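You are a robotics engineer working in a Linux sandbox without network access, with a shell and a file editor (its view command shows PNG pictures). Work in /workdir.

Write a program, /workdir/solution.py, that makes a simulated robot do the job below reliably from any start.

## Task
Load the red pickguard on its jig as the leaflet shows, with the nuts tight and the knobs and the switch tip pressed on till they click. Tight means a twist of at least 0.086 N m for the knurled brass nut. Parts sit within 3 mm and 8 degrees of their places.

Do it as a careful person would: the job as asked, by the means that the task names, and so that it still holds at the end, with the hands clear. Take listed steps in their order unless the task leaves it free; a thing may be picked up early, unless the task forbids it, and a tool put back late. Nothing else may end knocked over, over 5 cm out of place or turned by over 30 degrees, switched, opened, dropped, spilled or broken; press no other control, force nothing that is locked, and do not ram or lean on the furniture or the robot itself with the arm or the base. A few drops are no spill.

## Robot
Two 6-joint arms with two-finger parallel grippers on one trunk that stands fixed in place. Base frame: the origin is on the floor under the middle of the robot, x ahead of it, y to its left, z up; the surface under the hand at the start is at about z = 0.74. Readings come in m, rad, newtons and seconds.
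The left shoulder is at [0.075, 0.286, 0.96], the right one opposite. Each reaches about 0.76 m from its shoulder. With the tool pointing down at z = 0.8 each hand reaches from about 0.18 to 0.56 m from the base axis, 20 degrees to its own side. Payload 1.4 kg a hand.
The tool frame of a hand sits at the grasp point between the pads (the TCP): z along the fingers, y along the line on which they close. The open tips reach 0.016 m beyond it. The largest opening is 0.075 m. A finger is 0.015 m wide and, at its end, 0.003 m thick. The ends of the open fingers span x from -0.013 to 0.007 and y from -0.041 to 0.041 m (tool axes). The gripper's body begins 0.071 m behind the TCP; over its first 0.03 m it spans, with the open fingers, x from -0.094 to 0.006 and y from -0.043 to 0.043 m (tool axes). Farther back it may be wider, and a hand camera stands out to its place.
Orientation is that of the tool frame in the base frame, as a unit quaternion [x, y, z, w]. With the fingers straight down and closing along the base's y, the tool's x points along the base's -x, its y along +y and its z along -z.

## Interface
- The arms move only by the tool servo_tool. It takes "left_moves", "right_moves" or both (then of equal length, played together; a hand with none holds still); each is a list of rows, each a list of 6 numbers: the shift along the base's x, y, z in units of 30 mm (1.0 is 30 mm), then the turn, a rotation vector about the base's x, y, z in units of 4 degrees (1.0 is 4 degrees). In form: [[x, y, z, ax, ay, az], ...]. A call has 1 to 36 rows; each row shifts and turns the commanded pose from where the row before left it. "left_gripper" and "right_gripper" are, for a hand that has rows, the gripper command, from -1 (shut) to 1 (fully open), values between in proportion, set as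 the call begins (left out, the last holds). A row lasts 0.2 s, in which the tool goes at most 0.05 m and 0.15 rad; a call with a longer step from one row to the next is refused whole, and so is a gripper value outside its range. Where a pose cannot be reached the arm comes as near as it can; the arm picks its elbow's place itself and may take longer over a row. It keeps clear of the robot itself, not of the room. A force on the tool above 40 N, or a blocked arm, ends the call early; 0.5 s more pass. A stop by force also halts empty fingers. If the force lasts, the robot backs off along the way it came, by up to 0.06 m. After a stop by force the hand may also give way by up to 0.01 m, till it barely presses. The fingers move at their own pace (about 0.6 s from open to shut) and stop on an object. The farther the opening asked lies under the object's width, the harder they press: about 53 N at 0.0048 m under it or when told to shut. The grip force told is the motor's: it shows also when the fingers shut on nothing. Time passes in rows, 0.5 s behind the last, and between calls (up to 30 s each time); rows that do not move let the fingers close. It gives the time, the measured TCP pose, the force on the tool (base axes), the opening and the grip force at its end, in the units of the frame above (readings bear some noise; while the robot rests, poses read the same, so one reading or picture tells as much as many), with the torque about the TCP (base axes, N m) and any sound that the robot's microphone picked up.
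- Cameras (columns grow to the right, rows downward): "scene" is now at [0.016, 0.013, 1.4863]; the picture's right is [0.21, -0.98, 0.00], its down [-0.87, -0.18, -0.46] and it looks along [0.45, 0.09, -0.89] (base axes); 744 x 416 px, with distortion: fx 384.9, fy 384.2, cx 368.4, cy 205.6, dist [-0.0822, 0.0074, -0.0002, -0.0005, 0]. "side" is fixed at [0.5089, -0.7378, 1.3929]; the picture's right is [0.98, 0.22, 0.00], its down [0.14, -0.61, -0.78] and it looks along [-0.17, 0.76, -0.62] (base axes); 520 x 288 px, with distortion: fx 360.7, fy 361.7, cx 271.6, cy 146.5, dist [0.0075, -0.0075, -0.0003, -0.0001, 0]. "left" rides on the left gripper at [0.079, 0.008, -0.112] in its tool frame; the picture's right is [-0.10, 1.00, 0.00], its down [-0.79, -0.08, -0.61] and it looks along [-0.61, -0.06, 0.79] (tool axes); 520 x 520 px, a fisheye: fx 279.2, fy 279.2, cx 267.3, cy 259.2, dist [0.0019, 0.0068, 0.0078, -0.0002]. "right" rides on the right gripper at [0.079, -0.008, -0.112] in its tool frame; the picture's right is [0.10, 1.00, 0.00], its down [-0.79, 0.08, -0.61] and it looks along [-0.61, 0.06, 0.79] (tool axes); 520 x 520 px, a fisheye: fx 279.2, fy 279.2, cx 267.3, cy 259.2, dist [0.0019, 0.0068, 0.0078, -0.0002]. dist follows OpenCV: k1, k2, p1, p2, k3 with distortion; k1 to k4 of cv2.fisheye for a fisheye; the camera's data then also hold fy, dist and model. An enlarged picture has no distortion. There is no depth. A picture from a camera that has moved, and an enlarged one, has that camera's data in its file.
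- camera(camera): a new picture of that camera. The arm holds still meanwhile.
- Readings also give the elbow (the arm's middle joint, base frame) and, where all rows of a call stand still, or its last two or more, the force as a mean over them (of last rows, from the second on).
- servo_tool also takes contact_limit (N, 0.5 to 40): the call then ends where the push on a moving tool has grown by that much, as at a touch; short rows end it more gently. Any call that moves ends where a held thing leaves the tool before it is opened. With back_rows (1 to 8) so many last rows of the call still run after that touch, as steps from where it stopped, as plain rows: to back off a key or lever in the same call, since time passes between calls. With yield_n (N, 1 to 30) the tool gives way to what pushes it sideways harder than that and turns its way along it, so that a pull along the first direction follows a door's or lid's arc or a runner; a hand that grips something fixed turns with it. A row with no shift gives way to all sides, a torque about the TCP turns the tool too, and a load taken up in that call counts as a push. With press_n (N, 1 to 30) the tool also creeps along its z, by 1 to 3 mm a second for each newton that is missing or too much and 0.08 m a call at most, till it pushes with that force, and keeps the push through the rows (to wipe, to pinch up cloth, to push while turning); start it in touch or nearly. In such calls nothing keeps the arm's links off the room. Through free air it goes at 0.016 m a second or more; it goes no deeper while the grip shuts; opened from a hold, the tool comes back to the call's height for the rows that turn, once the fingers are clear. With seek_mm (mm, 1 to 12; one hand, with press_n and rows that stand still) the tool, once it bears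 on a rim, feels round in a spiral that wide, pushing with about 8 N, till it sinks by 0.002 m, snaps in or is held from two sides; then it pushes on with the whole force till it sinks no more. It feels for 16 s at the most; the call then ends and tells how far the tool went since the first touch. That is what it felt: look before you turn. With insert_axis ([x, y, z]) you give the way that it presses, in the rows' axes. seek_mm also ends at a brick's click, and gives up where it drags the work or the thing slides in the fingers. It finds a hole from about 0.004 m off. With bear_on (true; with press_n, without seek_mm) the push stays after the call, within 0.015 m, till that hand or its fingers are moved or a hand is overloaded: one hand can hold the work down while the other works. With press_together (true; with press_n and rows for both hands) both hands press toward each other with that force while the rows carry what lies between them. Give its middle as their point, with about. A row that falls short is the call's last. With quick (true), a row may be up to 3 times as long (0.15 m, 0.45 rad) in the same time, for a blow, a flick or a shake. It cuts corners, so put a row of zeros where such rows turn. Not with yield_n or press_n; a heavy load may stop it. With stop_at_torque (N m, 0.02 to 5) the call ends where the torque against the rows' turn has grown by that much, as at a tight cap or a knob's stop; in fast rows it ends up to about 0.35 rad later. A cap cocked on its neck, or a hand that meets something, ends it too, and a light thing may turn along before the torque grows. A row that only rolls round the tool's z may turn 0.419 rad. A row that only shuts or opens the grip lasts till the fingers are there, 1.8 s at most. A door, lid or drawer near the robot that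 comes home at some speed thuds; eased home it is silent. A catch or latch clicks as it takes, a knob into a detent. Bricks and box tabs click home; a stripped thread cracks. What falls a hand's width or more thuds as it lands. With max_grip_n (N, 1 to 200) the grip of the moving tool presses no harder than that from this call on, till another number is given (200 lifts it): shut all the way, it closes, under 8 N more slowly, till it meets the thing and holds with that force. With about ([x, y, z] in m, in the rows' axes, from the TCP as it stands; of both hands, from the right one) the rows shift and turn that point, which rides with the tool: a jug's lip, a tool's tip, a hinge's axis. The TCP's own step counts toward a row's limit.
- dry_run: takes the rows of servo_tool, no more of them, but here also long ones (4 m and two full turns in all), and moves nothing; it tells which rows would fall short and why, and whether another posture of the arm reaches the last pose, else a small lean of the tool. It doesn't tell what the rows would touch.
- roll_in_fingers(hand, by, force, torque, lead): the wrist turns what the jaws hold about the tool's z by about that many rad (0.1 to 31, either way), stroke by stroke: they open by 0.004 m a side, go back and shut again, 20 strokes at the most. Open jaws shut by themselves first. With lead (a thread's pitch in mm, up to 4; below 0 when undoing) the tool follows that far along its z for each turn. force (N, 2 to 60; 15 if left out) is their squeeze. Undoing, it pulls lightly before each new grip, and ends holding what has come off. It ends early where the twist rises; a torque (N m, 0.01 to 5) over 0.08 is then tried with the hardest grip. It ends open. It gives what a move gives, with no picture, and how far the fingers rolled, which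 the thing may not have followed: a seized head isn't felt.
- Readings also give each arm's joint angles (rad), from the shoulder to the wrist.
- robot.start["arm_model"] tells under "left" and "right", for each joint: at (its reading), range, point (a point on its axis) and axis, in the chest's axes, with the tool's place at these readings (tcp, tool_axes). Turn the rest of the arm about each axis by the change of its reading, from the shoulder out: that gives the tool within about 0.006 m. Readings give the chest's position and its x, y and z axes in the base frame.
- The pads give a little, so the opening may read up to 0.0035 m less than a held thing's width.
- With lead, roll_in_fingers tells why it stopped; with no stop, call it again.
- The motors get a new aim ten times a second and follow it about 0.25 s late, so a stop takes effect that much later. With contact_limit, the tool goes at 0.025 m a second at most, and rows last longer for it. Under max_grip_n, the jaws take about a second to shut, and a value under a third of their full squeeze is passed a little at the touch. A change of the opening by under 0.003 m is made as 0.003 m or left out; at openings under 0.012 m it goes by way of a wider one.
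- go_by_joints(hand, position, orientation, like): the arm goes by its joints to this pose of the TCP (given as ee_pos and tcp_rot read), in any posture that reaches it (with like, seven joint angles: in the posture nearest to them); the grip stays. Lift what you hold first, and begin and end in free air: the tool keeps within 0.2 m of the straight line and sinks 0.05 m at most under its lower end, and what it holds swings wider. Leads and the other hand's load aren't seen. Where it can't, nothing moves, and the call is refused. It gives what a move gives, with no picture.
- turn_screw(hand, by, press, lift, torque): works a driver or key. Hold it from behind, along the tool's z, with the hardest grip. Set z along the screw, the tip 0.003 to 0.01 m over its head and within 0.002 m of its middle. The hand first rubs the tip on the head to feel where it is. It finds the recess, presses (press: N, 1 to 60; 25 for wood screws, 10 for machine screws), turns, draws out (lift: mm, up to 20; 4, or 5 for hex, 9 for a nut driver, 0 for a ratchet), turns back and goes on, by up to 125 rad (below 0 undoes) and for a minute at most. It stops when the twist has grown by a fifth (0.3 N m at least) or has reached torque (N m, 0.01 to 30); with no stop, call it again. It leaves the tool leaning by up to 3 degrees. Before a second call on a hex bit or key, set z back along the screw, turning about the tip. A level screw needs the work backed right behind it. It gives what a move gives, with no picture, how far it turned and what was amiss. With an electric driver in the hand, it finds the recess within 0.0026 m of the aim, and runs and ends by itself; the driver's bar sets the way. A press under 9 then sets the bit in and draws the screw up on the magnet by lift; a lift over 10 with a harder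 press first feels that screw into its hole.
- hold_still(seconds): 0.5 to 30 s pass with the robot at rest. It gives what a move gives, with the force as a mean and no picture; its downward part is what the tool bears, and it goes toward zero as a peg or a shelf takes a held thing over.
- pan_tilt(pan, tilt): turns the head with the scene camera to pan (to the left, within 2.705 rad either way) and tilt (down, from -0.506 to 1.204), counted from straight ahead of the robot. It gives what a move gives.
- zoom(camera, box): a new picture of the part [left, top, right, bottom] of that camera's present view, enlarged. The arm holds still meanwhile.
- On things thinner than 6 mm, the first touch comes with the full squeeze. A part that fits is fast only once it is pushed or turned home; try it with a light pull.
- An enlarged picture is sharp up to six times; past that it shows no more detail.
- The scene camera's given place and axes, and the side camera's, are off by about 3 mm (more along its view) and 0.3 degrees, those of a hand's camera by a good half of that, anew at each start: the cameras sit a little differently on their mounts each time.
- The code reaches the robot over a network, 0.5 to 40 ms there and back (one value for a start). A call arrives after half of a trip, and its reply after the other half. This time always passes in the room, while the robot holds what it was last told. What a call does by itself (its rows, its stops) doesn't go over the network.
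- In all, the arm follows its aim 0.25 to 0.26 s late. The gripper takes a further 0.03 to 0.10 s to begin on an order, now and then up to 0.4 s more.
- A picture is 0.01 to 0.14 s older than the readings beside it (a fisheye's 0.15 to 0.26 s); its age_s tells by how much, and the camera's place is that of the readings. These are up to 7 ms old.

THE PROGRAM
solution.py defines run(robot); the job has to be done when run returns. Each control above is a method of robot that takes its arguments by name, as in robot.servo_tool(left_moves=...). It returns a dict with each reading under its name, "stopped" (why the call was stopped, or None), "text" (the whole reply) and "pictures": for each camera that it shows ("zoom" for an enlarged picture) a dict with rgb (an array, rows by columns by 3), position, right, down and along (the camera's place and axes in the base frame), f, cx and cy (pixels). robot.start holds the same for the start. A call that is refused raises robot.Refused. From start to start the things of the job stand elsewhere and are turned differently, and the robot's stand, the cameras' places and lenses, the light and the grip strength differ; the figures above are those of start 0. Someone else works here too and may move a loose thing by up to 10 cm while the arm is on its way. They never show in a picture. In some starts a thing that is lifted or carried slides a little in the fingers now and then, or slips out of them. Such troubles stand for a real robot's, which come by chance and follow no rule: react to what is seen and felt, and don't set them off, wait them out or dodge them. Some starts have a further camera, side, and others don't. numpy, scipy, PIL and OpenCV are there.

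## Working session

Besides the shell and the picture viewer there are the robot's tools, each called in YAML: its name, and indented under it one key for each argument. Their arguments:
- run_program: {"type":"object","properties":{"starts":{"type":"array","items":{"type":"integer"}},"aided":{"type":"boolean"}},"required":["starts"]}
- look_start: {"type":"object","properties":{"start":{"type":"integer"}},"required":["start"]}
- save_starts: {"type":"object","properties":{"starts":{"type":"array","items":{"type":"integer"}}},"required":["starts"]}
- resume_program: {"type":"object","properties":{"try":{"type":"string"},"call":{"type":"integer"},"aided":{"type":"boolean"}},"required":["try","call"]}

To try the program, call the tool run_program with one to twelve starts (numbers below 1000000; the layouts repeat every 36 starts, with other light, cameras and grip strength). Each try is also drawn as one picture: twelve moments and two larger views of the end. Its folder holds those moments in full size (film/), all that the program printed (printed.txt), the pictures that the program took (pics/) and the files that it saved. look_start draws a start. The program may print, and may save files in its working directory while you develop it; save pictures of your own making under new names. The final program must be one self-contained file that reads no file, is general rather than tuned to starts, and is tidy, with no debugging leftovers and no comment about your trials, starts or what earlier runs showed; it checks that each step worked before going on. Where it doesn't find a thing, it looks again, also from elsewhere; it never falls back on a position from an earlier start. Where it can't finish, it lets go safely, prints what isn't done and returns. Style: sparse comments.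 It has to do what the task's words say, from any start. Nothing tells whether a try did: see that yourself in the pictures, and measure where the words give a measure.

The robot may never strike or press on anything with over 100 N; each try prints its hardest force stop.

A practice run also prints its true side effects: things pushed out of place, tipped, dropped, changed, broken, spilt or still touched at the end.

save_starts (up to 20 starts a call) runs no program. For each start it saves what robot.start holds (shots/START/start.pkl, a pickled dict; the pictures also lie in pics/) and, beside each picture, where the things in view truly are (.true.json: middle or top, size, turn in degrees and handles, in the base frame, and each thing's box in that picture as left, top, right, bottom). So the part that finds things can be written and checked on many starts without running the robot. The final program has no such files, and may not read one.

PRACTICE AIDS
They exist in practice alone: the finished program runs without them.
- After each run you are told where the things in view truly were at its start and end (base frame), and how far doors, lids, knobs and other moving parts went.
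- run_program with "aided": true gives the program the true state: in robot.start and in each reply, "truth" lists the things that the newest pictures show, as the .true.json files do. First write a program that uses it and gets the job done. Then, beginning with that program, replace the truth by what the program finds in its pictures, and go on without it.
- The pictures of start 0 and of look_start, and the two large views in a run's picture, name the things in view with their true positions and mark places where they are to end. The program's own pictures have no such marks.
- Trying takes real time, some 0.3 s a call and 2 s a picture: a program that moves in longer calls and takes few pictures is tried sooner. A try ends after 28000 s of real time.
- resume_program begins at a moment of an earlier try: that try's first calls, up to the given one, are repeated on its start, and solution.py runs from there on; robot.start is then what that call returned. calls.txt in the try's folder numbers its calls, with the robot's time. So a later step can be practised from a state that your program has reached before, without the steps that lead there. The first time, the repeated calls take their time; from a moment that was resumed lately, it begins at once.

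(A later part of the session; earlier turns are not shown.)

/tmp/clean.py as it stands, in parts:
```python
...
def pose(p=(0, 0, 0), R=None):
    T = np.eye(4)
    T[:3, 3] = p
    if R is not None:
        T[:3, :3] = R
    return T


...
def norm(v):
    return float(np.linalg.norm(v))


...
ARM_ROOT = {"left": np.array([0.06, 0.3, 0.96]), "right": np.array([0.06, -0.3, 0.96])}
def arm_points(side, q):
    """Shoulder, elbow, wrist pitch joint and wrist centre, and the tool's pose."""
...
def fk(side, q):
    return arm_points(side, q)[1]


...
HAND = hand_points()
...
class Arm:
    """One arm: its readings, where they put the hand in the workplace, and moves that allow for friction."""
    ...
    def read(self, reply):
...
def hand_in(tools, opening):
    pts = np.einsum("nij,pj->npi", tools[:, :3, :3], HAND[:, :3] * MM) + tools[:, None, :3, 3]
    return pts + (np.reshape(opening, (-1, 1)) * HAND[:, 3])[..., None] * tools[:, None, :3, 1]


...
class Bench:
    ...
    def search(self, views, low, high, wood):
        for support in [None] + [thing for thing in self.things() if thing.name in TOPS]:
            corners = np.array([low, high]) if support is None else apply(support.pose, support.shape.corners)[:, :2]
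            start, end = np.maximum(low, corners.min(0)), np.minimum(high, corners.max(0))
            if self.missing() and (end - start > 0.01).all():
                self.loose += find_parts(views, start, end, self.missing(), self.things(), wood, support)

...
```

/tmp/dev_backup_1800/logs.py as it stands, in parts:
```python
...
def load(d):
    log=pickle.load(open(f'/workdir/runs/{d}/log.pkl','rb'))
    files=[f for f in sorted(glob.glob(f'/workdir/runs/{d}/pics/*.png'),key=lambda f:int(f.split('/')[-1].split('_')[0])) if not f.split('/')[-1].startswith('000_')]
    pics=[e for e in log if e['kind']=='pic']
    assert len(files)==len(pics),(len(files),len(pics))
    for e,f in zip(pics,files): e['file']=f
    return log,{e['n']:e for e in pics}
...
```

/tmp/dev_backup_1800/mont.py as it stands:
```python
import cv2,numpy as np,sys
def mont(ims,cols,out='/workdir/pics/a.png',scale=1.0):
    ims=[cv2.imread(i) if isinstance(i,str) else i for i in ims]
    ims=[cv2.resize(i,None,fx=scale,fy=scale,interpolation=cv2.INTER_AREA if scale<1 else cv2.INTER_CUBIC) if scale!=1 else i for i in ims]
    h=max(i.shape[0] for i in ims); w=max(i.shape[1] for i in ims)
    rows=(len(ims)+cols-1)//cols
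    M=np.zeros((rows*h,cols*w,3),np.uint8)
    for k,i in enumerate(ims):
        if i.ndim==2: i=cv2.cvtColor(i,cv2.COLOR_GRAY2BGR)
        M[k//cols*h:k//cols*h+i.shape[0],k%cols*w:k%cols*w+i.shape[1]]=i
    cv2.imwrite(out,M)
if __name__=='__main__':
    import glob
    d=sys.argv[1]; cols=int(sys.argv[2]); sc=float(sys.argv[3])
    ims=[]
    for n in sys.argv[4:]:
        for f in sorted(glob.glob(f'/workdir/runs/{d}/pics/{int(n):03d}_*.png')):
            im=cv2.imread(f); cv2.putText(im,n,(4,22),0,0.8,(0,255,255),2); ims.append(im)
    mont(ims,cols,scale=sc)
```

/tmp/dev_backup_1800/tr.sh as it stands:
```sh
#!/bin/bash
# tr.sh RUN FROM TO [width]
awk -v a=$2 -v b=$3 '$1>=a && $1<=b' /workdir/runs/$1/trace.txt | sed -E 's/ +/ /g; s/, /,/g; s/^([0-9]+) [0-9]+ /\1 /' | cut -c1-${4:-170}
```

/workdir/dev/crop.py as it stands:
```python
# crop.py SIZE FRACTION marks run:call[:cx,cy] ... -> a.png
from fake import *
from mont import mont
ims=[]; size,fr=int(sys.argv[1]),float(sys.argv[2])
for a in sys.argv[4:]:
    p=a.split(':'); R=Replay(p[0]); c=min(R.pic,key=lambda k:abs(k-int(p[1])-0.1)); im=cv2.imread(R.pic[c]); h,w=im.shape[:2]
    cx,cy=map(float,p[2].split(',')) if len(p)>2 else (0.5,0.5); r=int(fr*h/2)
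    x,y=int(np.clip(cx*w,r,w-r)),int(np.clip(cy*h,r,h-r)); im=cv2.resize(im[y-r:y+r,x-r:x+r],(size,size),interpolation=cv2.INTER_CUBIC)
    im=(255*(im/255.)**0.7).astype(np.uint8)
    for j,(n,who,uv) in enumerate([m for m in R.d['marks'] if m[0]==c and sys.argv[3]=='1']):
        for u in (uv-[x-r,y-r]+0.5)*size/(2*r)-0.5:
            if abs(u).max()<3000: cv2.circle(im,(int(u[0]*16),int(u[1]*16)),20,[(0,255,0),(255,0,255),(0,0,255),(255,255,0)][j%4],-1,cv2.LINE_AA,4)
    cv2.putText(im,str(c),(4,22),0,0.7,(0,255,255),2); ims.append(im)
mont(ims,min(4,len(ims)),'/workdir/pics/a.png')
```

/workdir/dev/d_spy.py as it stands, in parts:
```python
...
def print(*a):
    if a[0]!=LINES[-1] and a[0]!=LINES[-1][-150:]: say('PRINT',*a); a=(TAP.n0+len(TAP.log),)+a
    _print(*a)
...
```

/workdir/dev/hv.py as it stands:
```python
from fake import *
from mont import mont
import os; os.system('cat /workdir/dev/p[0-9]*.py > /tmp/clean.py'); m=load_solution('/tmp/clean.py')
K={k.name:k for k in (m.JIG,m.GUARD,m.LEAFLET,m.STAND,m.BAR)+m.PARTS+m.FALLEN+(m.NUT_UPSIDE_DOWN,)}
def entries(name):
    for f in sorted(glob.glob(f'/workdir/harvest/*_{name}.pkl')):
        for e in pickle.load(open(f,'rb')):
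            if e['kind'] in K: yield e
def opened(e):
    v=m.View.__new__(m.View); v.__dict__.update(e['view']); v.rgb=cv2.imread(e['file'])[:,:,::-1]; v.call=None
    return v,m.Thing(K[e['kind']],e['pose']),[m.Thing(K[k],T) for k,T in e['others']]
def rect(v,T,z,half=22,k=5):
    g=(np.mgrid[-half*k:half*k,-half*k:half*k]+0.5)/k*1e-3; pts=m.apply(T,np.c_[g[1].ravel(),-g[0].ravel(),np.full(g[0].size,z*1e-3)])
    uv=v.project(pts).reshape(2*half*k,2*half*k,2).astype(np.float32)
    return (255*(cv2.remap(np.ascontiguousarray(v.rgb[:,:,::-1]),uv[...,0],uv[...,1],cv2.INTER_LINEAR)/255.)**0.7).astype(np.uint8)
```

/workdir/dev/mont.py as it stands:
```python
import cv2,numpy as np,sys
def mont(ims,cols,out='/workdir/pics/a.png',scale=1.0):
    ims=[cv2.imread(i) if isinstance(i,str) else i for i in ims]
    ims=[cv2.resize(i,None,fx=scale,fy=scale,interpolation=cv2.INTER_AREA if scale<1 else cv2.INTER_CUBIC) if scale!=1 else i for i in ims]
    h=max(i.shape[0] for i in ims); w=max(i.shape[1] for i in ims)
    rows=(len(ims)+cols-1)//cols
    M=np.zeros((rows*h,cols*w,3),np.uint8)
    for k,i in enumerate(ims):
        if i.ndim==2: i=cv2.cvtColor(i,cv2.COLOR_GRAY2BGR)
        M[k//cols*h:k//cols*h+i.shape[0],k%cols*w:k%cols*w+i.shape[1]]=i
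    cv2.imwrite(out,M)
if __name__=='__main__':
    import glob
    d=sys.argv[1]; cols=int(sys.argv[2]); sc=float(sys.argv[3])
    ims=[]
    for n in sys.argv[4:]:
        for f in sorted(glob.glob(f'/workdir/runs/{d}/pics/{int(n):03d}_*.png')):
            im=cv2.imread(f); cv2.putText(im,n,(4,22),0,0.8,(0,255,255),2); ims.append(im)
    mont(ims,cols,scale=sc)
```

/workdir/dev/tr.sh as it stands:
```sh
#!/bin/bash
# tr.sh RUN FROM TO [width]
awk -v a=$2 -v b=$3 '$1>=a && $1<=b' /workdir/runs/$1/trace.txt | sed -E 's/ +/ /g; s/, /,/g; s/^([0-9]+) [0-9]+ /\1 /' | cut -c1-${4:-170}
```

View /workdir/pics/a.png

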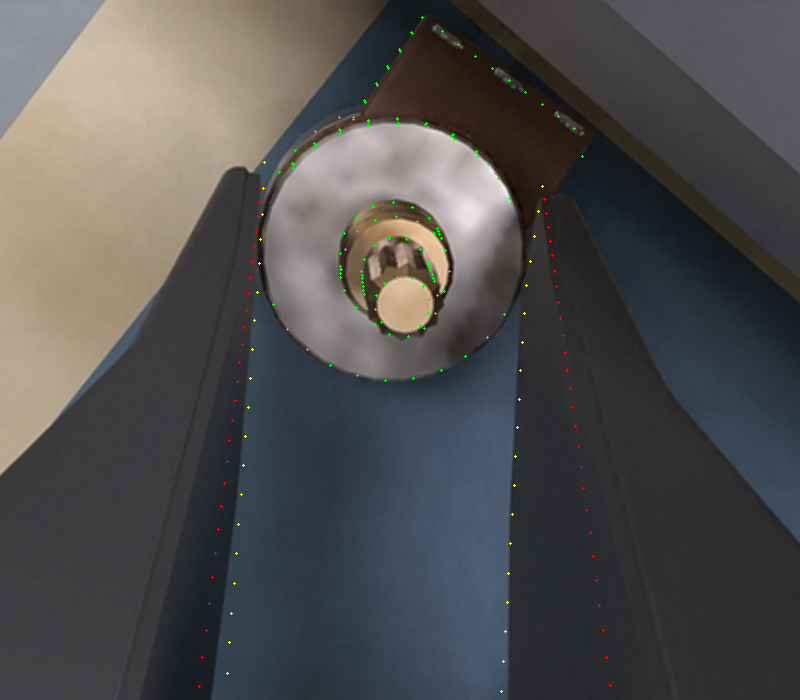

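```bash
cd /workdir/runs; python - <<'E'
import glob,re
rows=[]
for f in sorted(glob.glob('0[23]*/trace.txt')):
    L=open(f).read().split('\n')
    for i,l in enumerate(L):
        m=re.search(r'PICK (.*?) (left|right) (\[.*?\]) w (\S+) lean (\S+)',l)
        if m and (float(m[5])<-1):
            z=[];g=None
            for k in L[i+1:i+22]:
                if 'PICK' in k: break
                if ' move ' in k or ' settle ' in k: z.append(re.search(r'\[([^\]]*)\]',k)[1].split(',')[2].strip())
                if ' grip ' in k: g=k.split()[-1]; break
            rows.append((float(m[5]),m[1],f[:11],l.split()[0],m[3],z[-3:],g))
for r in sorted(rows): print(*r)
E
```

```text
-30.0 lying switch tip 030_start10 1405 [241.5, 313.8, 740.0] [] None
-30.0 lying switch tip 030_start10 1409 [240.1, 315.5, 740.0] [] None
-30.0 lying switch tip 030_start10 1429 [240.9, 313.6, 740.0] [] None
-30.0 lying switch tip 030_start10 1435 [241.1, 313.3, 740.1] [] None
-30.0 lying switch tip 030_start7/ 1588 [299.3, 238.6, 740.0] [] None
-30.0 lying switch tip 032_start17 94 [330.4, 415.2, 740.0] ['1.1', '1.1', '0.9'] 10.9
-30.0 lying switch tip 032_start2/ 80 [297.3, 271.5, 739.8] ['0.0', '0.8', '0.8'] 10.7
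-30.0 lying switch tip 033_start2/ 71 [297.8, 271.6, 739.6] ['0.1', '0.9', '0.8'] 10.7
-30.0 lying switch tip 036_start42 1252 [328.7, -199.3, 741.0] ['1.7', '1.2', '-0.5'] 10.5
-30.0 lying switch tip 036_start44 1336 [372.9, -260.4, 740.0] ['-0.8', '1.1', '1.0'] 10.7
-30.0 lying switch tip 036_start52 2342 [281.9, 247.4, 740.0] ['-0.6', '0.1', '-0.2'] 10.7
-22.0 cover 036_start51 240 [332.0, 157.4, 740.0] ['-0.5', '-0.1', '-0.5'] 18.1
-22.0 lying lying nut 033_start11 95 [343.4, -189.4, 740.2] ['-2.4', '0.3', '0.3'] 13.9
-22.0 lying switch tip 032_start0/ 83 [332.7, -64.4, 740.0] ['-2.2', '1.7', '1.4'] 10.8
-22.0 lying switch tip 032_start11 97 [272.6, 453.4, 740.0] ['-1.0', '0.7', '0.7'] 10.5
-22.0 lying switch tip 033_start0/ 77 [331.7, -62.8, 740.0] ['0.4', '1.4', '1.5'] 10.6
-22.0 lying switch tip 033_start17 99 [308.9, 178.7, 740.1] ['-3.4', '0.5', '0.6'] 10.9
-22.0 lying switch tip 033_start6/ 78 [401.8, -70.5, 741.0] ['0.8', '0.9', '0.9'] 10.5
-22.0 lying switch tip 036_start37 1227 [280.8, 278.3, 740.9] ['1.0', '1.5', '0.8'] 10.8
-22.0 lying switch tip 036_start47 1436 [232.2, 375.9, 740.7] ['-0.5', '-0.6', '-0.3'] 10.8
-22.0 lying switch tip 036_start47 1453 [236.3, 448.0, 740.0] ['-0.1', '0.4', '-0.7'] 10.7
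-22.0 lying switch tip 036_start53 1850 [306.6, 175.4, 739.9] ['-1.0', '0.9', '0.9'] 10.9
-22.0 pot 036_start36 275 [186.3, -277.3, 740.0] ['-0.5', '1.3', '0.7'] 0.0
-22.0 switch 030_start13 363 [287.6, 139.0, 740.0] ['-0.2', '0.2', '0.2'] 11.2
-22.0 switch 030_start3/ 385 [287.3, 364.0, 740.0] ['-0.4', '0.2', '0.2'] 11.3
-22.0 switch 030_start4/ 373 [275.4, 123.9, 740.0] ['-0.0', '-0.0', '-0.0'] 11.2
-22.0 switch 036_start42 418 [213.2, 115.9, 740.0] ['0.1', '0.6', '0.6'] 11.2
-22.0 switch tip 036_start47 2390 [235.8, 295.7, 740.3] ['0.4', '-0.4', '0.9'] 11.0
-12.0 cover 036_start42 217 [405.1, -314.6, 740.2] ['2.0', '5.2', '5.4'] 17.7
-12.0 cover 036_start44 228 [557.4, -175.2, 740.0] ['-3.9', '-0.5', '-0.5'] 17.8
-12.0 knob 030_start10 1298 [217.7, -104.5, 740.0] ['-0.6', '-1.2', '-0.8'] 18.2
-12.0 knob 036_start42 1101 [208.4, -176.3, 740.0] ['-1.2', '1.4', '-0.8'] 18.4
-12.0 knob 036_start47 1197 [213.4, -142.9, 740.0] ['1.6', '0.2', '3.7'] 17.9
-12.0 lying switch tip 030_start10 1407 [242.2, 311.9, 740.0] [] None
-12.0 nut 036_start42 512 [210.8, -70.8, 740.0] ['0.4', '0.3', '0.3'] 14.6
-12.0 pot 030_start0/ 484 [179.6, -270.5, 740.0] [] 34.4
-12.0 pot 030_start7/ 277 [244.9, -77.1, 740.0] ['0.2', '1.1', '0.4'] 7.9
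-12.0 pot 036_start37 287 [223.3, 189.9, 740.0] ['0.3', '0.8', '0.8'] 8.0
-12.0 pot 036_start47 260 [233.9, 159.0, 740.0] ['0.5', '0.5', '0.5'] 7.9
-12.0 pot 036_start47 405 [236.7, 70.1, 740.0] ['0.6', '-0.2', '-0.2'] 7.8
-12.0 switch tip 030_start7/ 2034 [236.0, 150.1, 740.2] [] None
-12.0 switch tip 036_start47 2122 [235.0, 294.4, 740.3] ['0.7', '-0.6', '-0.4'] 11.0
```

```bash
cd /workdir/dev; cat > t54.py <<'E'
from hv import *
import re
np.set_printoptions(precision=2,suppress=True,linewidth=200)
def parts(side,q,op):
    T=m.fk(side,q); pts=m.hand_in(T[None],op)[0]; root=m.ARM_ROOT[side]
    outside=np.maximum(m.SLAB_LOW-pts,pts-m.SLAB_HIGH); slab=np.linalg.norm(np.maximum(outside,0),axis=-1)+np.minimum(outside.max(-1),0)
    def fl(a,b):
        al=np.clip(((pts-a)@(b-a))/((b-a)@(b-a)),0,1); return np.linalg.norm(pts-a-al[:,None]*(b-a),axis=1)
    P,_=m.arm_points(side,q)
    ds=[slab,fl(root-[0,0,.1],root-[0,0,.04])-.052,fl(P[0],P[1])-.046]
    return ' '.join('%s %5.1f%s'%(n,d.min()*1e3,m.HAND[d.argmin(),:3].round().astype(int).tolist() if d.min()<0.035 else '') for n,d in zip(('slab','post','upper'),ds)),min(d.min() for d in ds)
for f in sorted(glob.glob('/workdir/runs/03*/log.pkl')):
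    d=pickle.load(open(f,'rb'))
    class R: start=d['start']
    arms={s:m.Arm(R,s) for s in m.SIDES}; k=0
    for i,(name,kw,r) in enumerate(d['log']):
        if name!='servo_tool': continue
        s='left' if 'left_moves' in kw else 'right'; a=arms[s]; a.read(r); t=r.get('text','')
        if a.q[2]<1.7 and 'body' not in t: continue
        txt,g=parts(s,a.q,a.width)
        if 'body' in t and k<4: k+=1; print('BODY',f[14:25],i+1,s,a.q,txt,re.findall(r'row (\d+): the arm would meet[^;]*; short by (\S+)',t)[-1:],len(kw[s+'_moves']))
        elif g<0.009 and 'body' not in t and len(kw[s+'_moves'])>2: print('  ok',f[14:25],i+1,s,a.q,txt)
E
python t54.py 2>&1 | cut -c1-190 | head -60
```

```text
BODY 030_start0/ 485 right [ 0.16  0.2   2.47  0.72  0.07 -0.09] slab  16.9[7, 3, 16] post  16.6[94, -22, -103] upper   9.0[94, -22, -133] [('8', '0.009')] 11
  ok 030_start0/ 489 right [ 0.17  0.1   2.42  0.87  0.07 -0.08] slab  16.4[7, 3, 16] post  26.6[94, -22, -103] upper   2.7[94, -22, -103]
  ok 030_start10 1410 left [ 0.77  0.39  2.55  0.53 -0.43  0.9 ] slab   2.2[-94, 43, -71] post  76.5 upper  86.6
BODY 030_start10 1412 left [ 0.52  0.01  2.49  0.88 -0.31  0.29] slab  12.4[7, 11, -15] post  30.2[94, 22, -103] upper   1.6[94, 22, -133] [('15', '0.003')] 36
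  ok 030_start10 1436 left [ 0.75  0.37  2.55  0.53 -0.43  0.93] slab   6.6[-94, 43, -71] post  80.4 upper  90.4
  ok 030_start10 1437 left [ 0.75  0.39  2.55  0.52 -0.43  0.93] slab   6.0[-94, 43, -71] post  80.2 upper  91.1
BODY 030_start10 1439 left [ 0.44  0.23  2.57  0.55 -0.28  0.16] slab   9.4[7, 27, -45] post   5.1[94, 22, -103] upper   3.8[94, 22, -133] [('15', '0.002')] 36
BODY 030_start10 1443 left [ 0.45  0.18  2.52  0.64 -0.28  0.15] slab  13.6[7, 27, -45] post  12.5[94, 22, -103] upper   4.2[94, 22, -133] [('3', '0.003')] 7
  ok 030_start10 1447 left [ 0.46  0.08  2.46  0.79 -0.28  0.15] slab  16.1[7, 27, -45] post  23.1[94, 22, -103] upper   6.0[94, 22, -103]
  ok 032_start11 86 left [ 0.25  0.13  2.71  0.26 -0.03 -1.29] slab   7.3[64, -22, -103] post  86.6 upper  74.2
  ok 033_start17 103 left [-0.91  0.31  2.52  0.23  0.36 -1.7 ] slab   4.6[-94, -43, -101] post 143.7 upper 118.6
  ok 033_start17 105 left [-0.9   0.42  2.53  0.1   0.36 -1.7 ] slab   5.2[-94, -43, -101] post 140.1 upper 122.0
  ok 033_start17 114 left [-0.91  0.31  2.52  0.19  0.37 -1.68] slab   7.7[-94, -43, -101] post 143.8 upper 119.9
  ok 036_start36 276 right [ 0.3   0.37  2.39  0.8  -0.    0.13] slab   4.4[7, 4, 9] post  28.8[94, 22, -103] upper  19.6[94, 22, -103]
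  ok 036_start36 278 right [ 0.37  0.45  2.42  0.68 -0.03  0.21] slab   6.6[7, 19, -30] post  25.0[94, 22, -103] upper  27.1[94, 22, -133]
BODY 036_start36 401 right [0.13 0.57 2.21 1.02 0.05 0.26] slab   5.6[7, 3, 16] post  63.6 upper  36.8 [('19', '0.006')] 23
BODY 036_start36 419 right [0.12 0.56 2.17 1.08 0.05 0.27] slab  13.6[7, 3, 16] post  74.3 upper  38.8 [('14', '0.004')] 19
BODY 036_start36 437 right [0.12 0.55 2.17 1.08 0.05 0.27] slab  13.5[7, 3, 16] post  74.1 upper  38.6 [('14', '0.003')] 19
BODY 036_start36 455 right [0.12 0.55 2.17 1.08 0.05 0.26] slab  13.4[7, 3, 16] post  74.1 upper  38.4 [('14', '0.005')] 19
BODY 036_start47 2093 left [ 0.02 -0.15  2.73  0.5   0.17  1.46] slab  21.7[6, 43, -71] post  73.4 upper  58.7 [('21', '0.006')] 24
BODY 036_start47 2108 left [-0.3  -0.07  2.71  0.46 -0.04 -1.23] slab  23.1[6, -43, -71] post  73.3 upper  69.5 [('25', '0.007')] 28
  ok 036_start53 1851 left [-0.9   0.3   2.52  0.21  0.36 -1.71] slab   6.2[-94, -43, -101] post 143.1 upper 118.4
  ok 036_start53 1853 left [-0.9   0.41  2.53  0.09  0.36 -1.71] slab   8.0[-94, -43, -101] post 142.1 upper 123.6
```

```bash
cd /workdir/dev; cat >> t54.py <<'E'
E
cat > t55.py <<'E'
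exec(open('t54.py').read().split("for f in sorted")[0])
for run,calls in (('036_start36',(401,419,437,455)),('036_start47',(2093,2108))):
    d=pickle.load(open(f'/workdir/runs/{run}/log.pkl','rb'))
    class R: start=d['start']
    aim={}
    for i,(name,kw,r) in enumerate(d['log']):
        if name=='go_by_joints': aim[kw['hand']]=m.pose(kw['position'],m.Rotation.from_quat(kw['orientation']).as_matrix())
        if name!='servo_tool': continue
        s='left' if 'left_moves' in kw else 'right'; Ts=[]
        for row in np.array(kw[s+'_moves']): aim[s]=m.pose(aim[s][:3,3]+row[:3]*0.03,m.rot(row[3:]*np.radians(4))@aim[s][:3,:3]); Ts.append(aim[s])
        if i+1 in calls:
            print(run,i+1,'end-aim',(np.array(r[s+'_ee_pos'])-aim[s][:3,3])*1e3,[l for l in r['text'].split('\n') if 'body' in l][0][-130:])
            k=int(re.findall(r'row (\d+): the arm would',r['text'])[0])
            for j in range(k-3,min(k+3,len(Ts))): q=m.ik(s,Ts[j]); print('  ',j+1,q,parts(s,q,r[s+'_width'])[0],Ts[j][:3,3]*1e3)
E
python t55.py | cut -c1-200
```

```text
036_start36 401 end-aim [ 8.66 -1.61 13.1 ] out of reach, approached as far as the arm can: row 19 (row 19: the arm would meet the robot's body; short by 0.006 m and 0.0 rad)
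   17 [0.12 0.53 2.18 1.09 0.05 0.27] slab   9.8[7, 3, 16] post  68.7 upper  34.5[94, 22, -103] [ 188.61 -287.58  826.59]
   18 [0.13 0.56 2.19 1.05 0.06 0.26] slab   7.2[7, 3, 16] post  67.8 upper  36.3 [ 186.01 -285.4   815.62]
   19 [0.13 0.59 2.23 0.98 0.06 0.26] slab   2.1[7, 4, 13] post  57.7 upper  36.4 [ 178.97 -285.51  802.29]
   20 [0.13 0.6  2.24 0.96 0.06 0.26] slab   3.4[7, 4, 9] post  53.5 upper  36.4 [ 175.74 -285.59  796.8 ]
   21 [0.13 0.6  2.24 0.96 0.06 0.26] slab   3.4[7, 4, 9] post  53.5 upper  36.4 [ 175.74 -285.59  796.8 ]
   22 [0.13 0.6  2.24 0.96 0.06 0.26] slab   3.4[7, 4, 9] post  53.5 upper  36.4 [ 175.74 -285.59  796.8 ]
036_start36 419 end-aim [17.35 -0.97 24.47] out of reach, approached as far as the arm can: row 14 (row 14: the arm would meet the robot's body; short by 0.004 m and 0.0 rad)
   12 [0.11 0.5  2.06 1.25 0.05 0.27] slab  30.4[7, 3, 16] post  82.4 upper  39.5 [ 209.23 -285.79  858.65]
   13 [0.12 0.53 2.12 1.15 0.05 0.26] slab  20.7[7, 3, 16] post  76.5 upper  39.1 [ 199.59 -285.62  836.32]
   14 [0.12 0.57 2.18 1.05 0.06 0.26] slab   9.3[7, 3, 16] post  70.1 upper  38.0 [ 188.13 -285.77  815.56]
   15 [0.13 0.59 2.23 0.99 0.06 0.26] slab   2.4[7, 4, 13] post  58.0 upper  36.8 [ 179.13 -286.06  802.05]
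   16 [0.13 0.6  2.25 0.96 0.06 0.26] slab   3.5[7, 6, 3] post  53.0 upper  36.2 [ 175.05 -286.23  796.53]
   17 [0.13 0.6  2.25 0.96 0.06 0.26] slab   3.5[7, 6, 3] post  53.0 upper  36.2 [ 175.05 -286.23  796.53]
036_start36 437 end-aim [16.92 -1.13 24.29] out of reach, approached as far as the arm can: row 14 (row 14: the arm would meet the robot's body; short by 0.003 m and 0.0 rad)
   12 [0.11 0.5  2.05 1.26 0.05 0.27] slab  30.7[7, 3, 16] post  82.7 upper  39.6 [ 209.56 -286.1   859.03]
   13 [0.12 0.53 2.12 1.16 0.05 0.27] slab  21.0[7, 3, 16] post  76.7 upper  39.2 [ 199.92 -285.91  836.7 ]
   14 [0.12 0.57 2.18 1.06 0.06 0.26] slab   9.6[7, 3, 16] post  70.5 upper  38.1 [ 188.46 -286.04  815.94]
   15 [0.13 0.59 2.23 0.99 0.06 0.26] slab   2.5[7, 4, 13] post  58.4 upper  36.9 [ 179.46 -286.31  802.43]
   16 [0.13 0.6  2.25 0.96 0.06 0.26] slab   3.2[7, 4, 9] post  53.3 upper  36.3 [ 175.38 -286.47  796.91]
   17 [0.13 0.6  2.25 0.96 0.06 0.26] slab   3.2[7, 4, 9] post  53.3 upper  36.3 [ 175.38 -286.47  796.91]
036_start36 455 end-aim [16.98 -0.33 24.36] out of reach, approached as far as the arm can: row 14 (row 14: the arm would meet the robot's body; short by 0.005 m and 0.0 rad)
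   12 [0.11 0.5  2.05 1.26 0.05 0.27] slab  30.5[7, 3, 16] post  82.6 upper  39.5 [ 209.41 -285.96  859.15]
   13 [0.12 0.53 2.12 1.16 0.05 0.27] slab  20.9[7, 3, 16] post  76.5 upper  39.1 [ 199.77 -285.78  836.82]
   14 [0.12 0.57 2.18 1.06 0.06 0.26] slab   9.4[7, 3, 16] post  70.5 upper  38.0 [ 188.31 -285.92  816.07]
   15 [0.13 0.59 2.23 0.99 0.06 0.26] slab   2.3[7, 4, 13] post  58.4 upper  36.8 [ 179.3  -286.2   802.56]
   16 [0.13 0.6  2.25 0.96 0.06 0.26] slab   3.1[7, 4, 9] post  53.3 upper  36.1 [ 175.22 -286.37  797.04]
   17 [0.13 0.6  2.25 0.96 0.06 0.26] slab   3.1[7, 4, 9] post  53.3 upper  36.1 [ 175.22 -286.37  797.04]
036_start47 2093 end-aim [ 5.05 -0.41  8.47] out of reach, approached as far as the arm can: row 21 (row 21: the arm would meet the robot's body; short by 0.006 m and 0.0 rad)
   19 [ 0.02 -0.17  2.69  0.56  0.17  1.46] slab  30.1[6, 43, -71] post  78.7 upper  65.4 [236.65 288.42 810.09]
   20 [ 0.02 -0.14  2.74  0.48  0.17  1.46] slab  19.7[6, 43, -71] post  71.8 upper  56.8 [229.82 288.7  796.62]
   21 [ 0.02 -0.13  2.77  0.45  0.17  1.46] slab  16.4[6, 43, -71] post  68.6 upper  52.5 [226.55 288.81 791.13]
   22 [ 0.02 -0.13  2.77  0.45  0.17  1.46] slab  16.4[6, 43, -71] post  68.6 upper  52.5 [226.55 288.81 791.13]
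   23 [ 0.02 -0.13  2.77  0.45  0.17  1.46] slab  16.4[6, 43, -71] post  68.6 upper  52.5 [226.55 288.81 791.13]
   24 [ 0.02 -0.13  2.77  0.45  0.17  1.46] slab  16.4[6, 43, -71] post  68.6 upper  52.5 [226.55 288.81 791.13]
036_start47 2108 end-aim [ 6.17 -0.4   8.65] out of reach, approached as far as the arm can: row 25 (row 25: the arm would meet the robot's body; short by 0.007 m and 0.0 rad)
   23 [-0.29 -0.09  2.67  0.53 -0.04 -1.23] slab  30.3[6, -43, -71] post  78.0 upper  76.1 [235.41 283.78 805.96]
   24 [-0.3  -0.06  2.72  0.45 -0.04 -1.22] slab  20.5[6, -43, -71] post  71.1 upper  67.6 [228.38 283.67 792.41]
   25 [-0.3  -0.05  2.74  0.41 -0.04 -1.22] slab  17.3[6, -43, -71] post  67.8 upper  63.9 [225.13 284.   786.95]
   26 [-0.3  -0.05  2.74  0.41 -0.04 -1.22] slab  17.3[6, -43, -71] post  67.8 upper  63.9 [225.13 284.   786.95]
   27 [-0.3  -0.05  2.74  0.41 -0.04 -1.22] slab  17.3[6, -43, -71] post  67.8 upper  63.9 [225.13 284.   786.95]
   28 [-0.3  -0.05  2.74  0.41 -0.04 -1.22] slab  17.3[6, -43, -71] post  67.8 upper  63.9 [225.13 284.   786.95]
```

```bash
cd /workdir/dev; cat ins.sh; for s in 37 52 53 42 47; do n=$(grep -n "PICK switch tip" /workdir/runs/036_start$s/trace.txt | head -1 | cut -d: -f2 | cut -d' ' -f1); echo "== $s $n"; ./ins.sh 036_start$s $n $((n+62)) | cut -c1-210; done
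```

```text
#!/bin/bash
# ins.sh RUN FROM TO : one line per insertion attempt
./tr.sh $1 $2 $3 400 | awk '/PICK|FAILED|SEATED|descend/{print substr($0,1,110); next} / feel /{n=split($0,a," "); f=$1" "$3" "$4" .. "a[n-1]" "a[n]; next} / sight /{ if(f){print f" | sight "$5; f=""} else pre=$5}'
== 37 1243
1243 PICK switch tip left [226.7,444.8,740.2] w 11.8 lean -0 final
1279 False 0.2,-0.9,0.9 .. 0.1,-0.5,-1.1 [0.3,1.6,-0.4] | sight [-1.4,-0.8,0.4]
1300 False -0.6,-0.1,1.1 .. -0.7,0.4,-0.5 [-0.3,0.8,-0.1] | sight [-1.2,-0.5,0.9]
== 52 2364
2364 PICK switch tip left [282.5,246.3,740.3] w 11.8 lean -0 final
2404 False 0.2,-0.0,0.1 .. 0.2,0.4,-1.0 [0.9,1.2,0.3] | sight [1.2,0.3,-0.8]
== 53 1866
1866 PICK switch tip left [325.6,341.0,740.6] w 11.8 lean -0 final
1892 descend (1) f 1.5 above 5.4 z 17.9 F [-2.5,1.1,4.4] 
1891 True -0.4,-0.0,0.1 .. -1.0,-0.0,-2.1 [0.2,1.3,0.3] | sight [-0.4,-2.0,-2.2]
1922 False 0.6,-0.9,0.9 .. 0.3,-0.7,-1.5 [0.4,1.7,0.5] | sight [0.1,-1.0,-2.0]
== 42 1273
1273 PICK switch tip left [330.1,-130.9,740.1] w 11.8 lean -0 final
1311 False -1.2,0.4,-0.3 .. -0.7,0.2,-1.5 [0.5,1.5,1.0] | sight [-0.8,0.0,-0.0]
== 47 1476
1476 PICK switch tip left [236.9,448.1,740.5] w 11.8 lean -0 final
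1509 False 1.1,-0.7,2.5 .. -1.0,-0.0,1.7 [-0.5,-0.6,-0.3] | sight [-0.6,-0.6,2.6]
```

```bash
cd /workdir/dev; for s in 37:1300:1420 52:2404:2520 53:1922:2020 42:1311:1450 47:1509:1700; do IFS=: read r a b <<< $s; echo "== $r"; ./ins.sh 036_start$r $((a+2)) $b | cut -c1-130; done; cat /workdir/runs/036_start37/printed.txt | tail -3
```

```text
== 37
1319 False -1.0,-0.1,1.1 .. -0.5,-0.3,-1.0 [-0.2,1.0,-0.3] | sight [-1.0,-0.4,0.5]
1339 False 0.9,-0.2,1.6 .. 0.3,-0.4,1.0 [-0.8,0.5,-0.3] | sight [1.2,-0.9,2.1]
1367 False 1.3,-0.6,3.0 .. 0.7,-0.7,2.8 [-0.1,0.4,-0.3] | sight [0.1,-1.1,3.4]
1398 False -0.1,0.0,0.2 .. -0.2,-0.2,-1.8 [-0.1,1.2,-0.1] | sight [-2.1,-0.9,0.5]
== 52
2429 descend (1) f 1.5 above 6.1 z 18.6 F [-1.1,-0.5,6.1] 
2428 True 1.4,0.5,1.0 .. 0.5,0.6,-2.0 [0.5,1.8,-0.4] | sight [0.8,-0.6,-4.0]
2431 descend (1) f 5 above 1.8 z 18.2 F [0.2,-0.2,8.8] 
2432 descend (1) f 9 above -3.0 z 13.2 F [-1.1,-0.8,11.8] snap
2436 check_seated (1) SEATED switch tip [0.0,0.0,1.0] [0.0,0.0,0.0]
== 53
1953 False -0.9,0.1,1.2 .. -1.7,0.2,-0.2 [0.8,1.1,-0.0] | sight [-1.6,0.2,1.5]
1984 False -1.6,0.0,0.1 .. -0.7,-0.3,-1.1 [0.1,1.4,0.3] | sight [-1.6,-0.5,1.5]
2015 False -2.1,0.5,0.5 .. -1.0,0.3,0.2 [-0.2,1.3,0.1] | sight [-1.9,-0.1,1.2]
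== 42
1338 False -0.1,-0.1,1.3 .. -0.9,0.4,-1.4 [1.2,1.1,0.0] | sight [-1.2,0.2,-0.3]
1364 False 0.5,-0.4,2.5 .. -0.1,-0.2,2.0 [-0.0,0.5,0.2] | sight [0.9,-0.3,3.3]
1389 descend (1) f 1.5 above 6.0 z 18.5 F [-0.9,0.7,4.7] 
1388 True 0.1,-0.3,-0.3 .. -0.3,-0.0,-2.2 [0.1,0.6,0.1] | sight [-0.9,-0.5,-0.6]
1416 False 0.2,-0.6,-0.1 .. -1.0,0.6,-1.2 [0.8,1.3,-0.0] | sight [-1.4,0.2,0.0]
1446 False 0.2,-0.3,1.2 .. -0.1,-0.2,-0.6 [0.5,0.3,-0.2] | sight [-1.1,-0.4,0.3]
== 47
1540 False 1.2,0.3,0.8 .. 0.6,-0.4,-0.8 [-0.8,-0.9,-0.0] | sight [-0.6,-1.2,1.4]
1571 False 3.2,-1.6,2.6 .. 0.9,-0.4,2.2 [-0.6,-1.5,-0.2] | sight [1.3,-0.4,3.0]
1602 False 0.5,-0.7,0.9 .. 0.1,0.0,-0.4 [-0.6,-0.7,-0.3] | sight [-0.8,-0.7,1.8]
1633 False 1.5,-0.3,2.2 .. 0.2,-0.4,0.5 [-0.7,-0.8,-0.3] | sight [-0.6,-1.1,1.2]
1661 False 1.3,-0.6,2.6 .. 0.5,-0.2,-0.5 [-0.7,-0.9,-0.2] | sight [-0.9,-1.0,1.2]
1689 False 1.4,-0.7,2.9 .. 1.2,-0.7,2.4 [-0.6,-1.6,-0.0] | sight [2.0,-0.1,3.3]
1507 Trouble: the switch tip does not go into its place
1711 Done: the pickguard is loaded.
1711 2161 real 2295 cpu 120
```

```bash
cd /workdir/dev; grep -n "switch tip\|STOOD" /workdir/runs/036_start44/trace.txt | cut -c1-130 | head -8; ./tr.sh 036_start42 1284 1340 260 | head -40
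```

```text
1117:1314 1828 STEP 18 switch tip
1124:1317 1843    inspect (3) lying switch tip [281.6, 152.7, 740.7] 136
1125:1317 1843 PICK lying switch tip right [281.6, 152.7, 740.7] w 11.8 lean 12 via [371.8, -261.2]
1137:1336 1873 PICK lying switch tip right [372.9, -260.4, 740.0] w 11.8 lean -30 final
1155:1361 1902 STEP 18 switch tip
1162:1363 1917    inspect (2) switch tip [469.2, -274.6, 740.3] 139
1163:1363 1917 PICK switch tip right [469.2, -274.6, 740.3] w 11.8 lean 22 final
1207:1434 1985 FAILED Failed('the switch tip does not click')
1284 move (1) [0.6,-2.5,1.1] [-0.3,0.1,-0.1]
1285 fit see_held sup 0.33 n 12 [0.2,-0.4,-0.1] [0.0,-0.1,0.0]
1287 move (1) [0.8,-1.7,-1.2] [-0.2,0.1,0.0]
1288 fit fit_mounted sup 0.52 n 118 [1.0,-1.7,-1.3] [-0.0,-0.2,-0.0]
1288 fit see_held sup 0.61 n 12 [-0.1,-0.0,0.0] [-0.1,0.2,-0.0]
1288 fit refit sup 0.51 n 28 [0.2,0.1,0.0] [-0.0,0.0,0.1]
1288 sight (1) part-point [-0.3,-0.2,9.1] -0.1
1290 settle (2) err 0.7 at [1.5,-1.4,3.7] [-0.3,0.4,0.1]
1292 fit fit_mounted sup 0.58 n 110 [0.7,-0.3,-0.3] [-0.0,-0.0,-0.0]
1292 fit see_held sup 0.55 n 13 [0.0,0.1,0.1] [-0.1,0.1,0.0]
1292 fit refit sup 0.54 n 18 [0.2,0.1,0.0] [-0.0,0.0,-0.0]
1292 sight (2) part-point [0.5,-0.8,3.8] -0.0
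1299 settle (7) err 0.4 at [0.1,-0.3,1.7] [-0.0,1.0,1.0]
1311 feel False -1.2,0.4,-0.3 -0.7,0.1,-0.4 -0.6,0.4,-0.5 -0.5,0.1,-1.0 -0.0,-0.2,-0.8 -0.6,0.1,-0.5 -0.6,0.2,-0.8 -0.9,0.3,-1.2 -1.0,0.4,-1.3 -1.1,0.5,-1.5 -1.0,0.4,-1.5 -0.7,0.2,-1.5 [0.5,1.5,1.0]
1313 fit fit_mounted sup 0.61 n 91 [0.3,0.0,-1.4] [-0.0,-0.0,-0.1]
1313 fit see_held sup 0.59 n 13 [0.2,-0.2,0.1] [0.0,0.1,0.0]
1313 sight (2) part-point [-0.8,0.0,-0.0] 0.1
1314 move (1) [0.2,-1.1,-1.4] [0.1,0.3,0.1]
1316 settle (2) err 0.5 at [0.3,-0.6,2.6] [0.8,0.5,0.1]
1318 fit fit_mounted sup 0.59 n 102 [-0.5,-0.1,-0.5] [-0.0,0.0,-0.1]
1318 fit see_held sup 0.56 n 12 [-0.2,-0.1,-0.1] [0.0,0.0,-0.0]
1318 fit refit sup 0.61 n 18 [0.1,0.0,0.0] [-0.0,0.0,0.1]
1318 sight (2) part-point [0.7,-0.6,3.1] -1.0
1326 settle (8) err 0.5 at [0.2,-0.3,2.1] [0.7,0.3,0.1]
1338 feel False -0.1,-0.1,1.3 -0.5,0.2,0.6 -0.1,-0.1,-0.1 -0.1,-0.1,-0.5 -0.9,0.3,-0.7 -0.6,0.1,-0.8 -0.5,0.1,-1.0 -0.2,-0.1,-0.8 -0.6,0.2,-0.7 -0.7,0.2,-0.9 -0.6,0.2,-1.2 -0.9,0.4,-1.4 [1.2,1.1,0.0]
1340 fit fit_mounted sup 0.61 n 87 [0.4,0.3,-1.2] [-0.0,0.0,-0.1]
1340 fit see_held sup 0.53 n 13 [0.0,0.1,0.1] [-0.0,0.1,-0.0]
1340 sight (2) part-point [-1.2,0.2,-0.3] -1.0
```

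```bash
cd /workdir/dev; python crop.py 400 0.35 0 036_start44:1363 036_start44:1317 036_start42:1288 036_start42:1313 036_start47:1497 036_start47:1511 036_start52:2388 036_start52:2430
```

```text
(no output)
```

View /workdir/pics/a.png

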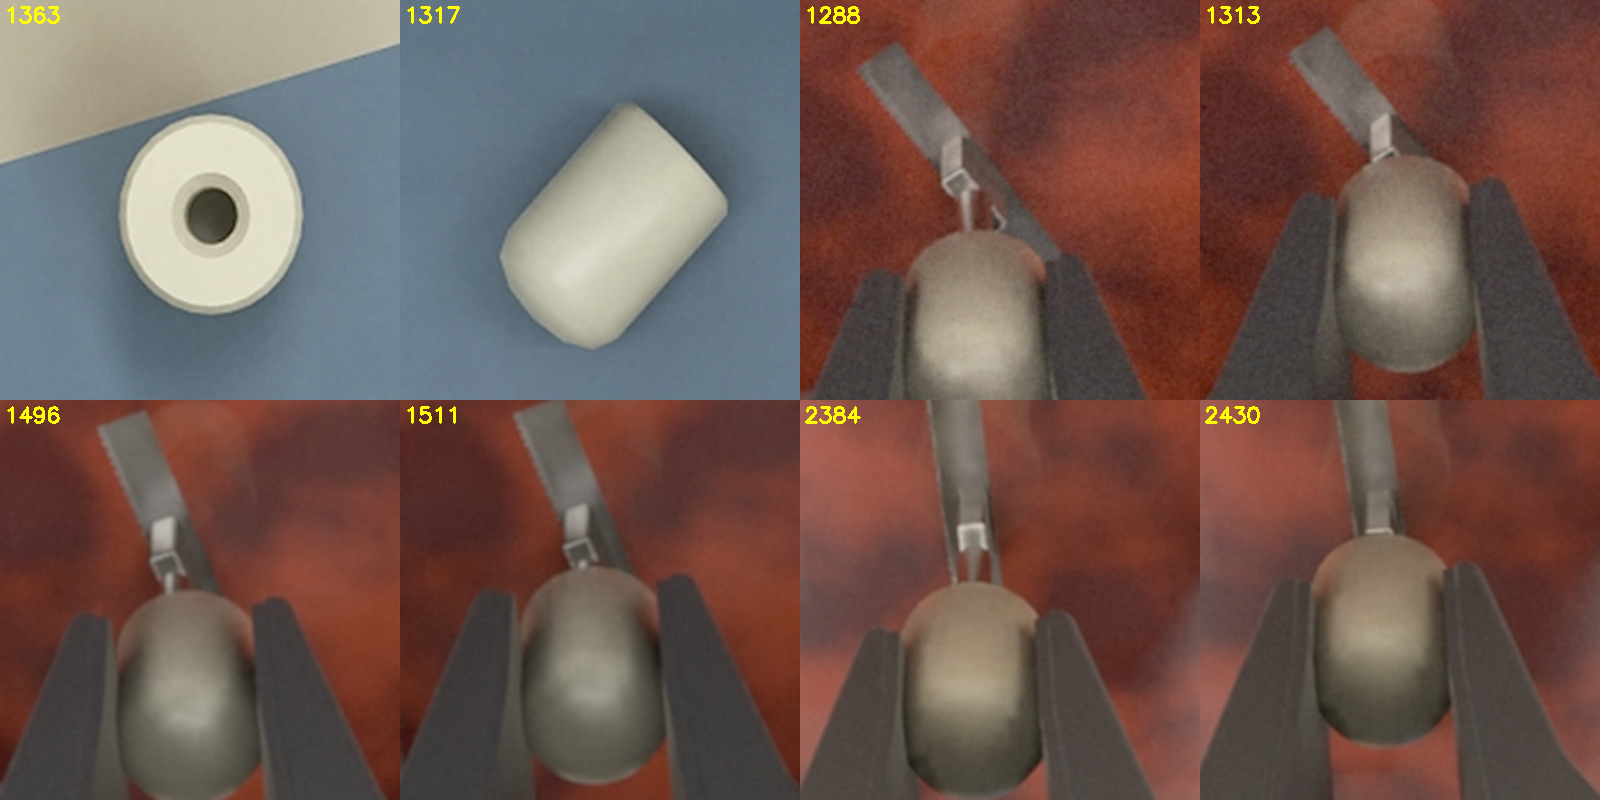

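```bash
cd /workdir/dev; ./tr.sh 036_start44 1314 1363 200 | grep -v find_large; python crop.py 400 0.6 1 036_start44:1317 036_start44:1338 036_start44:1345 036_start44:1352 036_start44:1354 036_start44:1360
```

```text
1314 fit fit_mounted sup 0.63 n 135 [-0.5,0.8,-0.5] [0.2,-0.0,-0.0]
1314 sight (1) 
1314 fit check_seated sup 0.64 n 100 [0.5,-0.7,-0.9] [0.7,0.6,0.1]
1314 fit refit sup 0.63 n 100 [0.7,-0.8,0.0] [0.0,0.0,0.0]
1314 check_seated (1) SEATED knob [0.7,-0.8,-0.9] [0.0,0.0,0.0]
1314 STEP 18 switch tip
1317 fit match sup 0.77 n 46 [-0.7,0.9,0.7] [0.0,0.0,-0.3]
1317 fit match sup 0.77 n 46 [-0.3,-0.1,0.7] [0.0,0.0,-0.3]
1317 fit match sup 0.54 n 46 [-0.0,0.2,0.4] [-0.0,-0.0,0.6]
1317 fit match sup 0.54 n 46 [-0.5,0.2,0.3] [-0.0,-0.0,-0.6]
1317 fit match sup 0.33 n 38 [-1.8,1.7,0.0] [-0.0,0.0,0.0]
1317 fit match sup 0.55 n 38 [0.0,-0.1,-0.0] [-0.0,0.0,-0.0]
1317 inspect (3) lying switch tip [281.6,152.7,740.7] 136
1317 PICK lying switch tip right [281.6,152.7,740.7] w 11.8 lean 12 via [371.8,-261.2]
1319 fit match sup 0.79 n 42 [1.7,-1.1,1.4] [-0.0,0.0,0.3]
1319 fit match sup 0.79 n 42 [0.8,-0.9,1.5] [-0.0,0.0,0.3]
1320 move (1) [0.6,2.3,1.4] [-0.3,0.1,0.1]
1321 move (1) [1.9,0.8,1.9] [-0.0,-0.0,0.0]
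1327 settle (6) err 3.4 at [-1.5,-3.1,-1.6] [-1.4,1.8,0.2]
1328 grip (1) 11.0
1329 move (1) [2.2,3.7,0.9] [0.4,-0.2,0.5]
1330 fit see_held sup 0.65 n 18 [0.8,0.1,-0.7] [-0.1,-0.1,-0.1]
1332 move (1) [1.5,0.7,2.0] [0.1,-0.0,0.0]
1335 grip (1) 21.9
1336 move (1) [1.5,0.4,1.4] [0.0,-0.3,0.0]
1336 PICK lying switch tip right [372.9,-260.4,740.0] w 11.8 lean -30 final
1338 fit match sup 0.74 n 46 [0.5,0.8,0.7] [0.0,-0.0,0.9]
1338 fit match sup 0.74 n 46 [0.2,0.1,0.7] [0.0,-0.0,0.9]
1339 move (1) [-0.0,2.1,-0.8] [0.0,0.3,0.3]
1340 move (1) [0.9,1.1,1.1] [0.0,-0.0,-0.0]
1344 settle (4) err 0.5 at [-0.5,0.1,1.0] [-0.9,0.8,0.3]
1345 grip (1) 10.7
1346 move (1) [3.7,2.0,1.3] [0.2,-0.3,0.0]
1347 fit see_held sup 0.74 n 23 [-0.6,-0.1,0.0] [-0.1,0.1,-0.4]
1348 ! servo_tool heard: thud | stopped in row 15 (right hand): the held thing left the tool; the commanded pose is now the measured one
1348 FAILED Failed('the right arm was stopped on its way')
1348 PRINT Trouble: the right arm was stopped on its way
1351 grip (1) 11.0
1352 move (1) [0.4,-0.0,1.6] [0.5,-0.6,-0.0]
1361 survey (9) jig [471.8,88.8,770.0] lying s(470,-273,740|139) stand(466,327,761|1) leaflet(652,90,740|-1) bar(303,-148,740|90) MISSING []
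1361 look_round (0) lying s(470,-273,740|139) stand(466,327,761|1) leaflet(652,90,740|-1) bar(303,-148,740|90) MISSING []
1361 STEP 18 switch tip
1363 fit match sup 0.21 n 46 [-1.2,-0.7,0.0] [0.0,-0.0,2.2]
1363 fit match sup 0.43 n 46 [0.2,0.1,-0.2] [0.0,-0.0,-1.3]
1363 fit match sup 0.45 n 46 [-0.2,-0.0,-0.0] [-0.0,-0.0,4.1]
1363 fit match sup 0.41 n 46 [0.2,0.1,0.1] [0.0,0.0,3.5]
1363 fit match sup 0.66 n 20 [-0.9,-0.9,0.3] [0.0,-0.0,-0.0]
1363 fit match sup 0.74 n 20 [-0.3,-0.4,0.3] [0.0,-0.0,-0.0]
1363 inspect (2) switch tip [469.2,-274.6,740.3] 139
1363 PICK switch tip right [469.2,-274.6,740.3] w 11.8 lean 22 final
```

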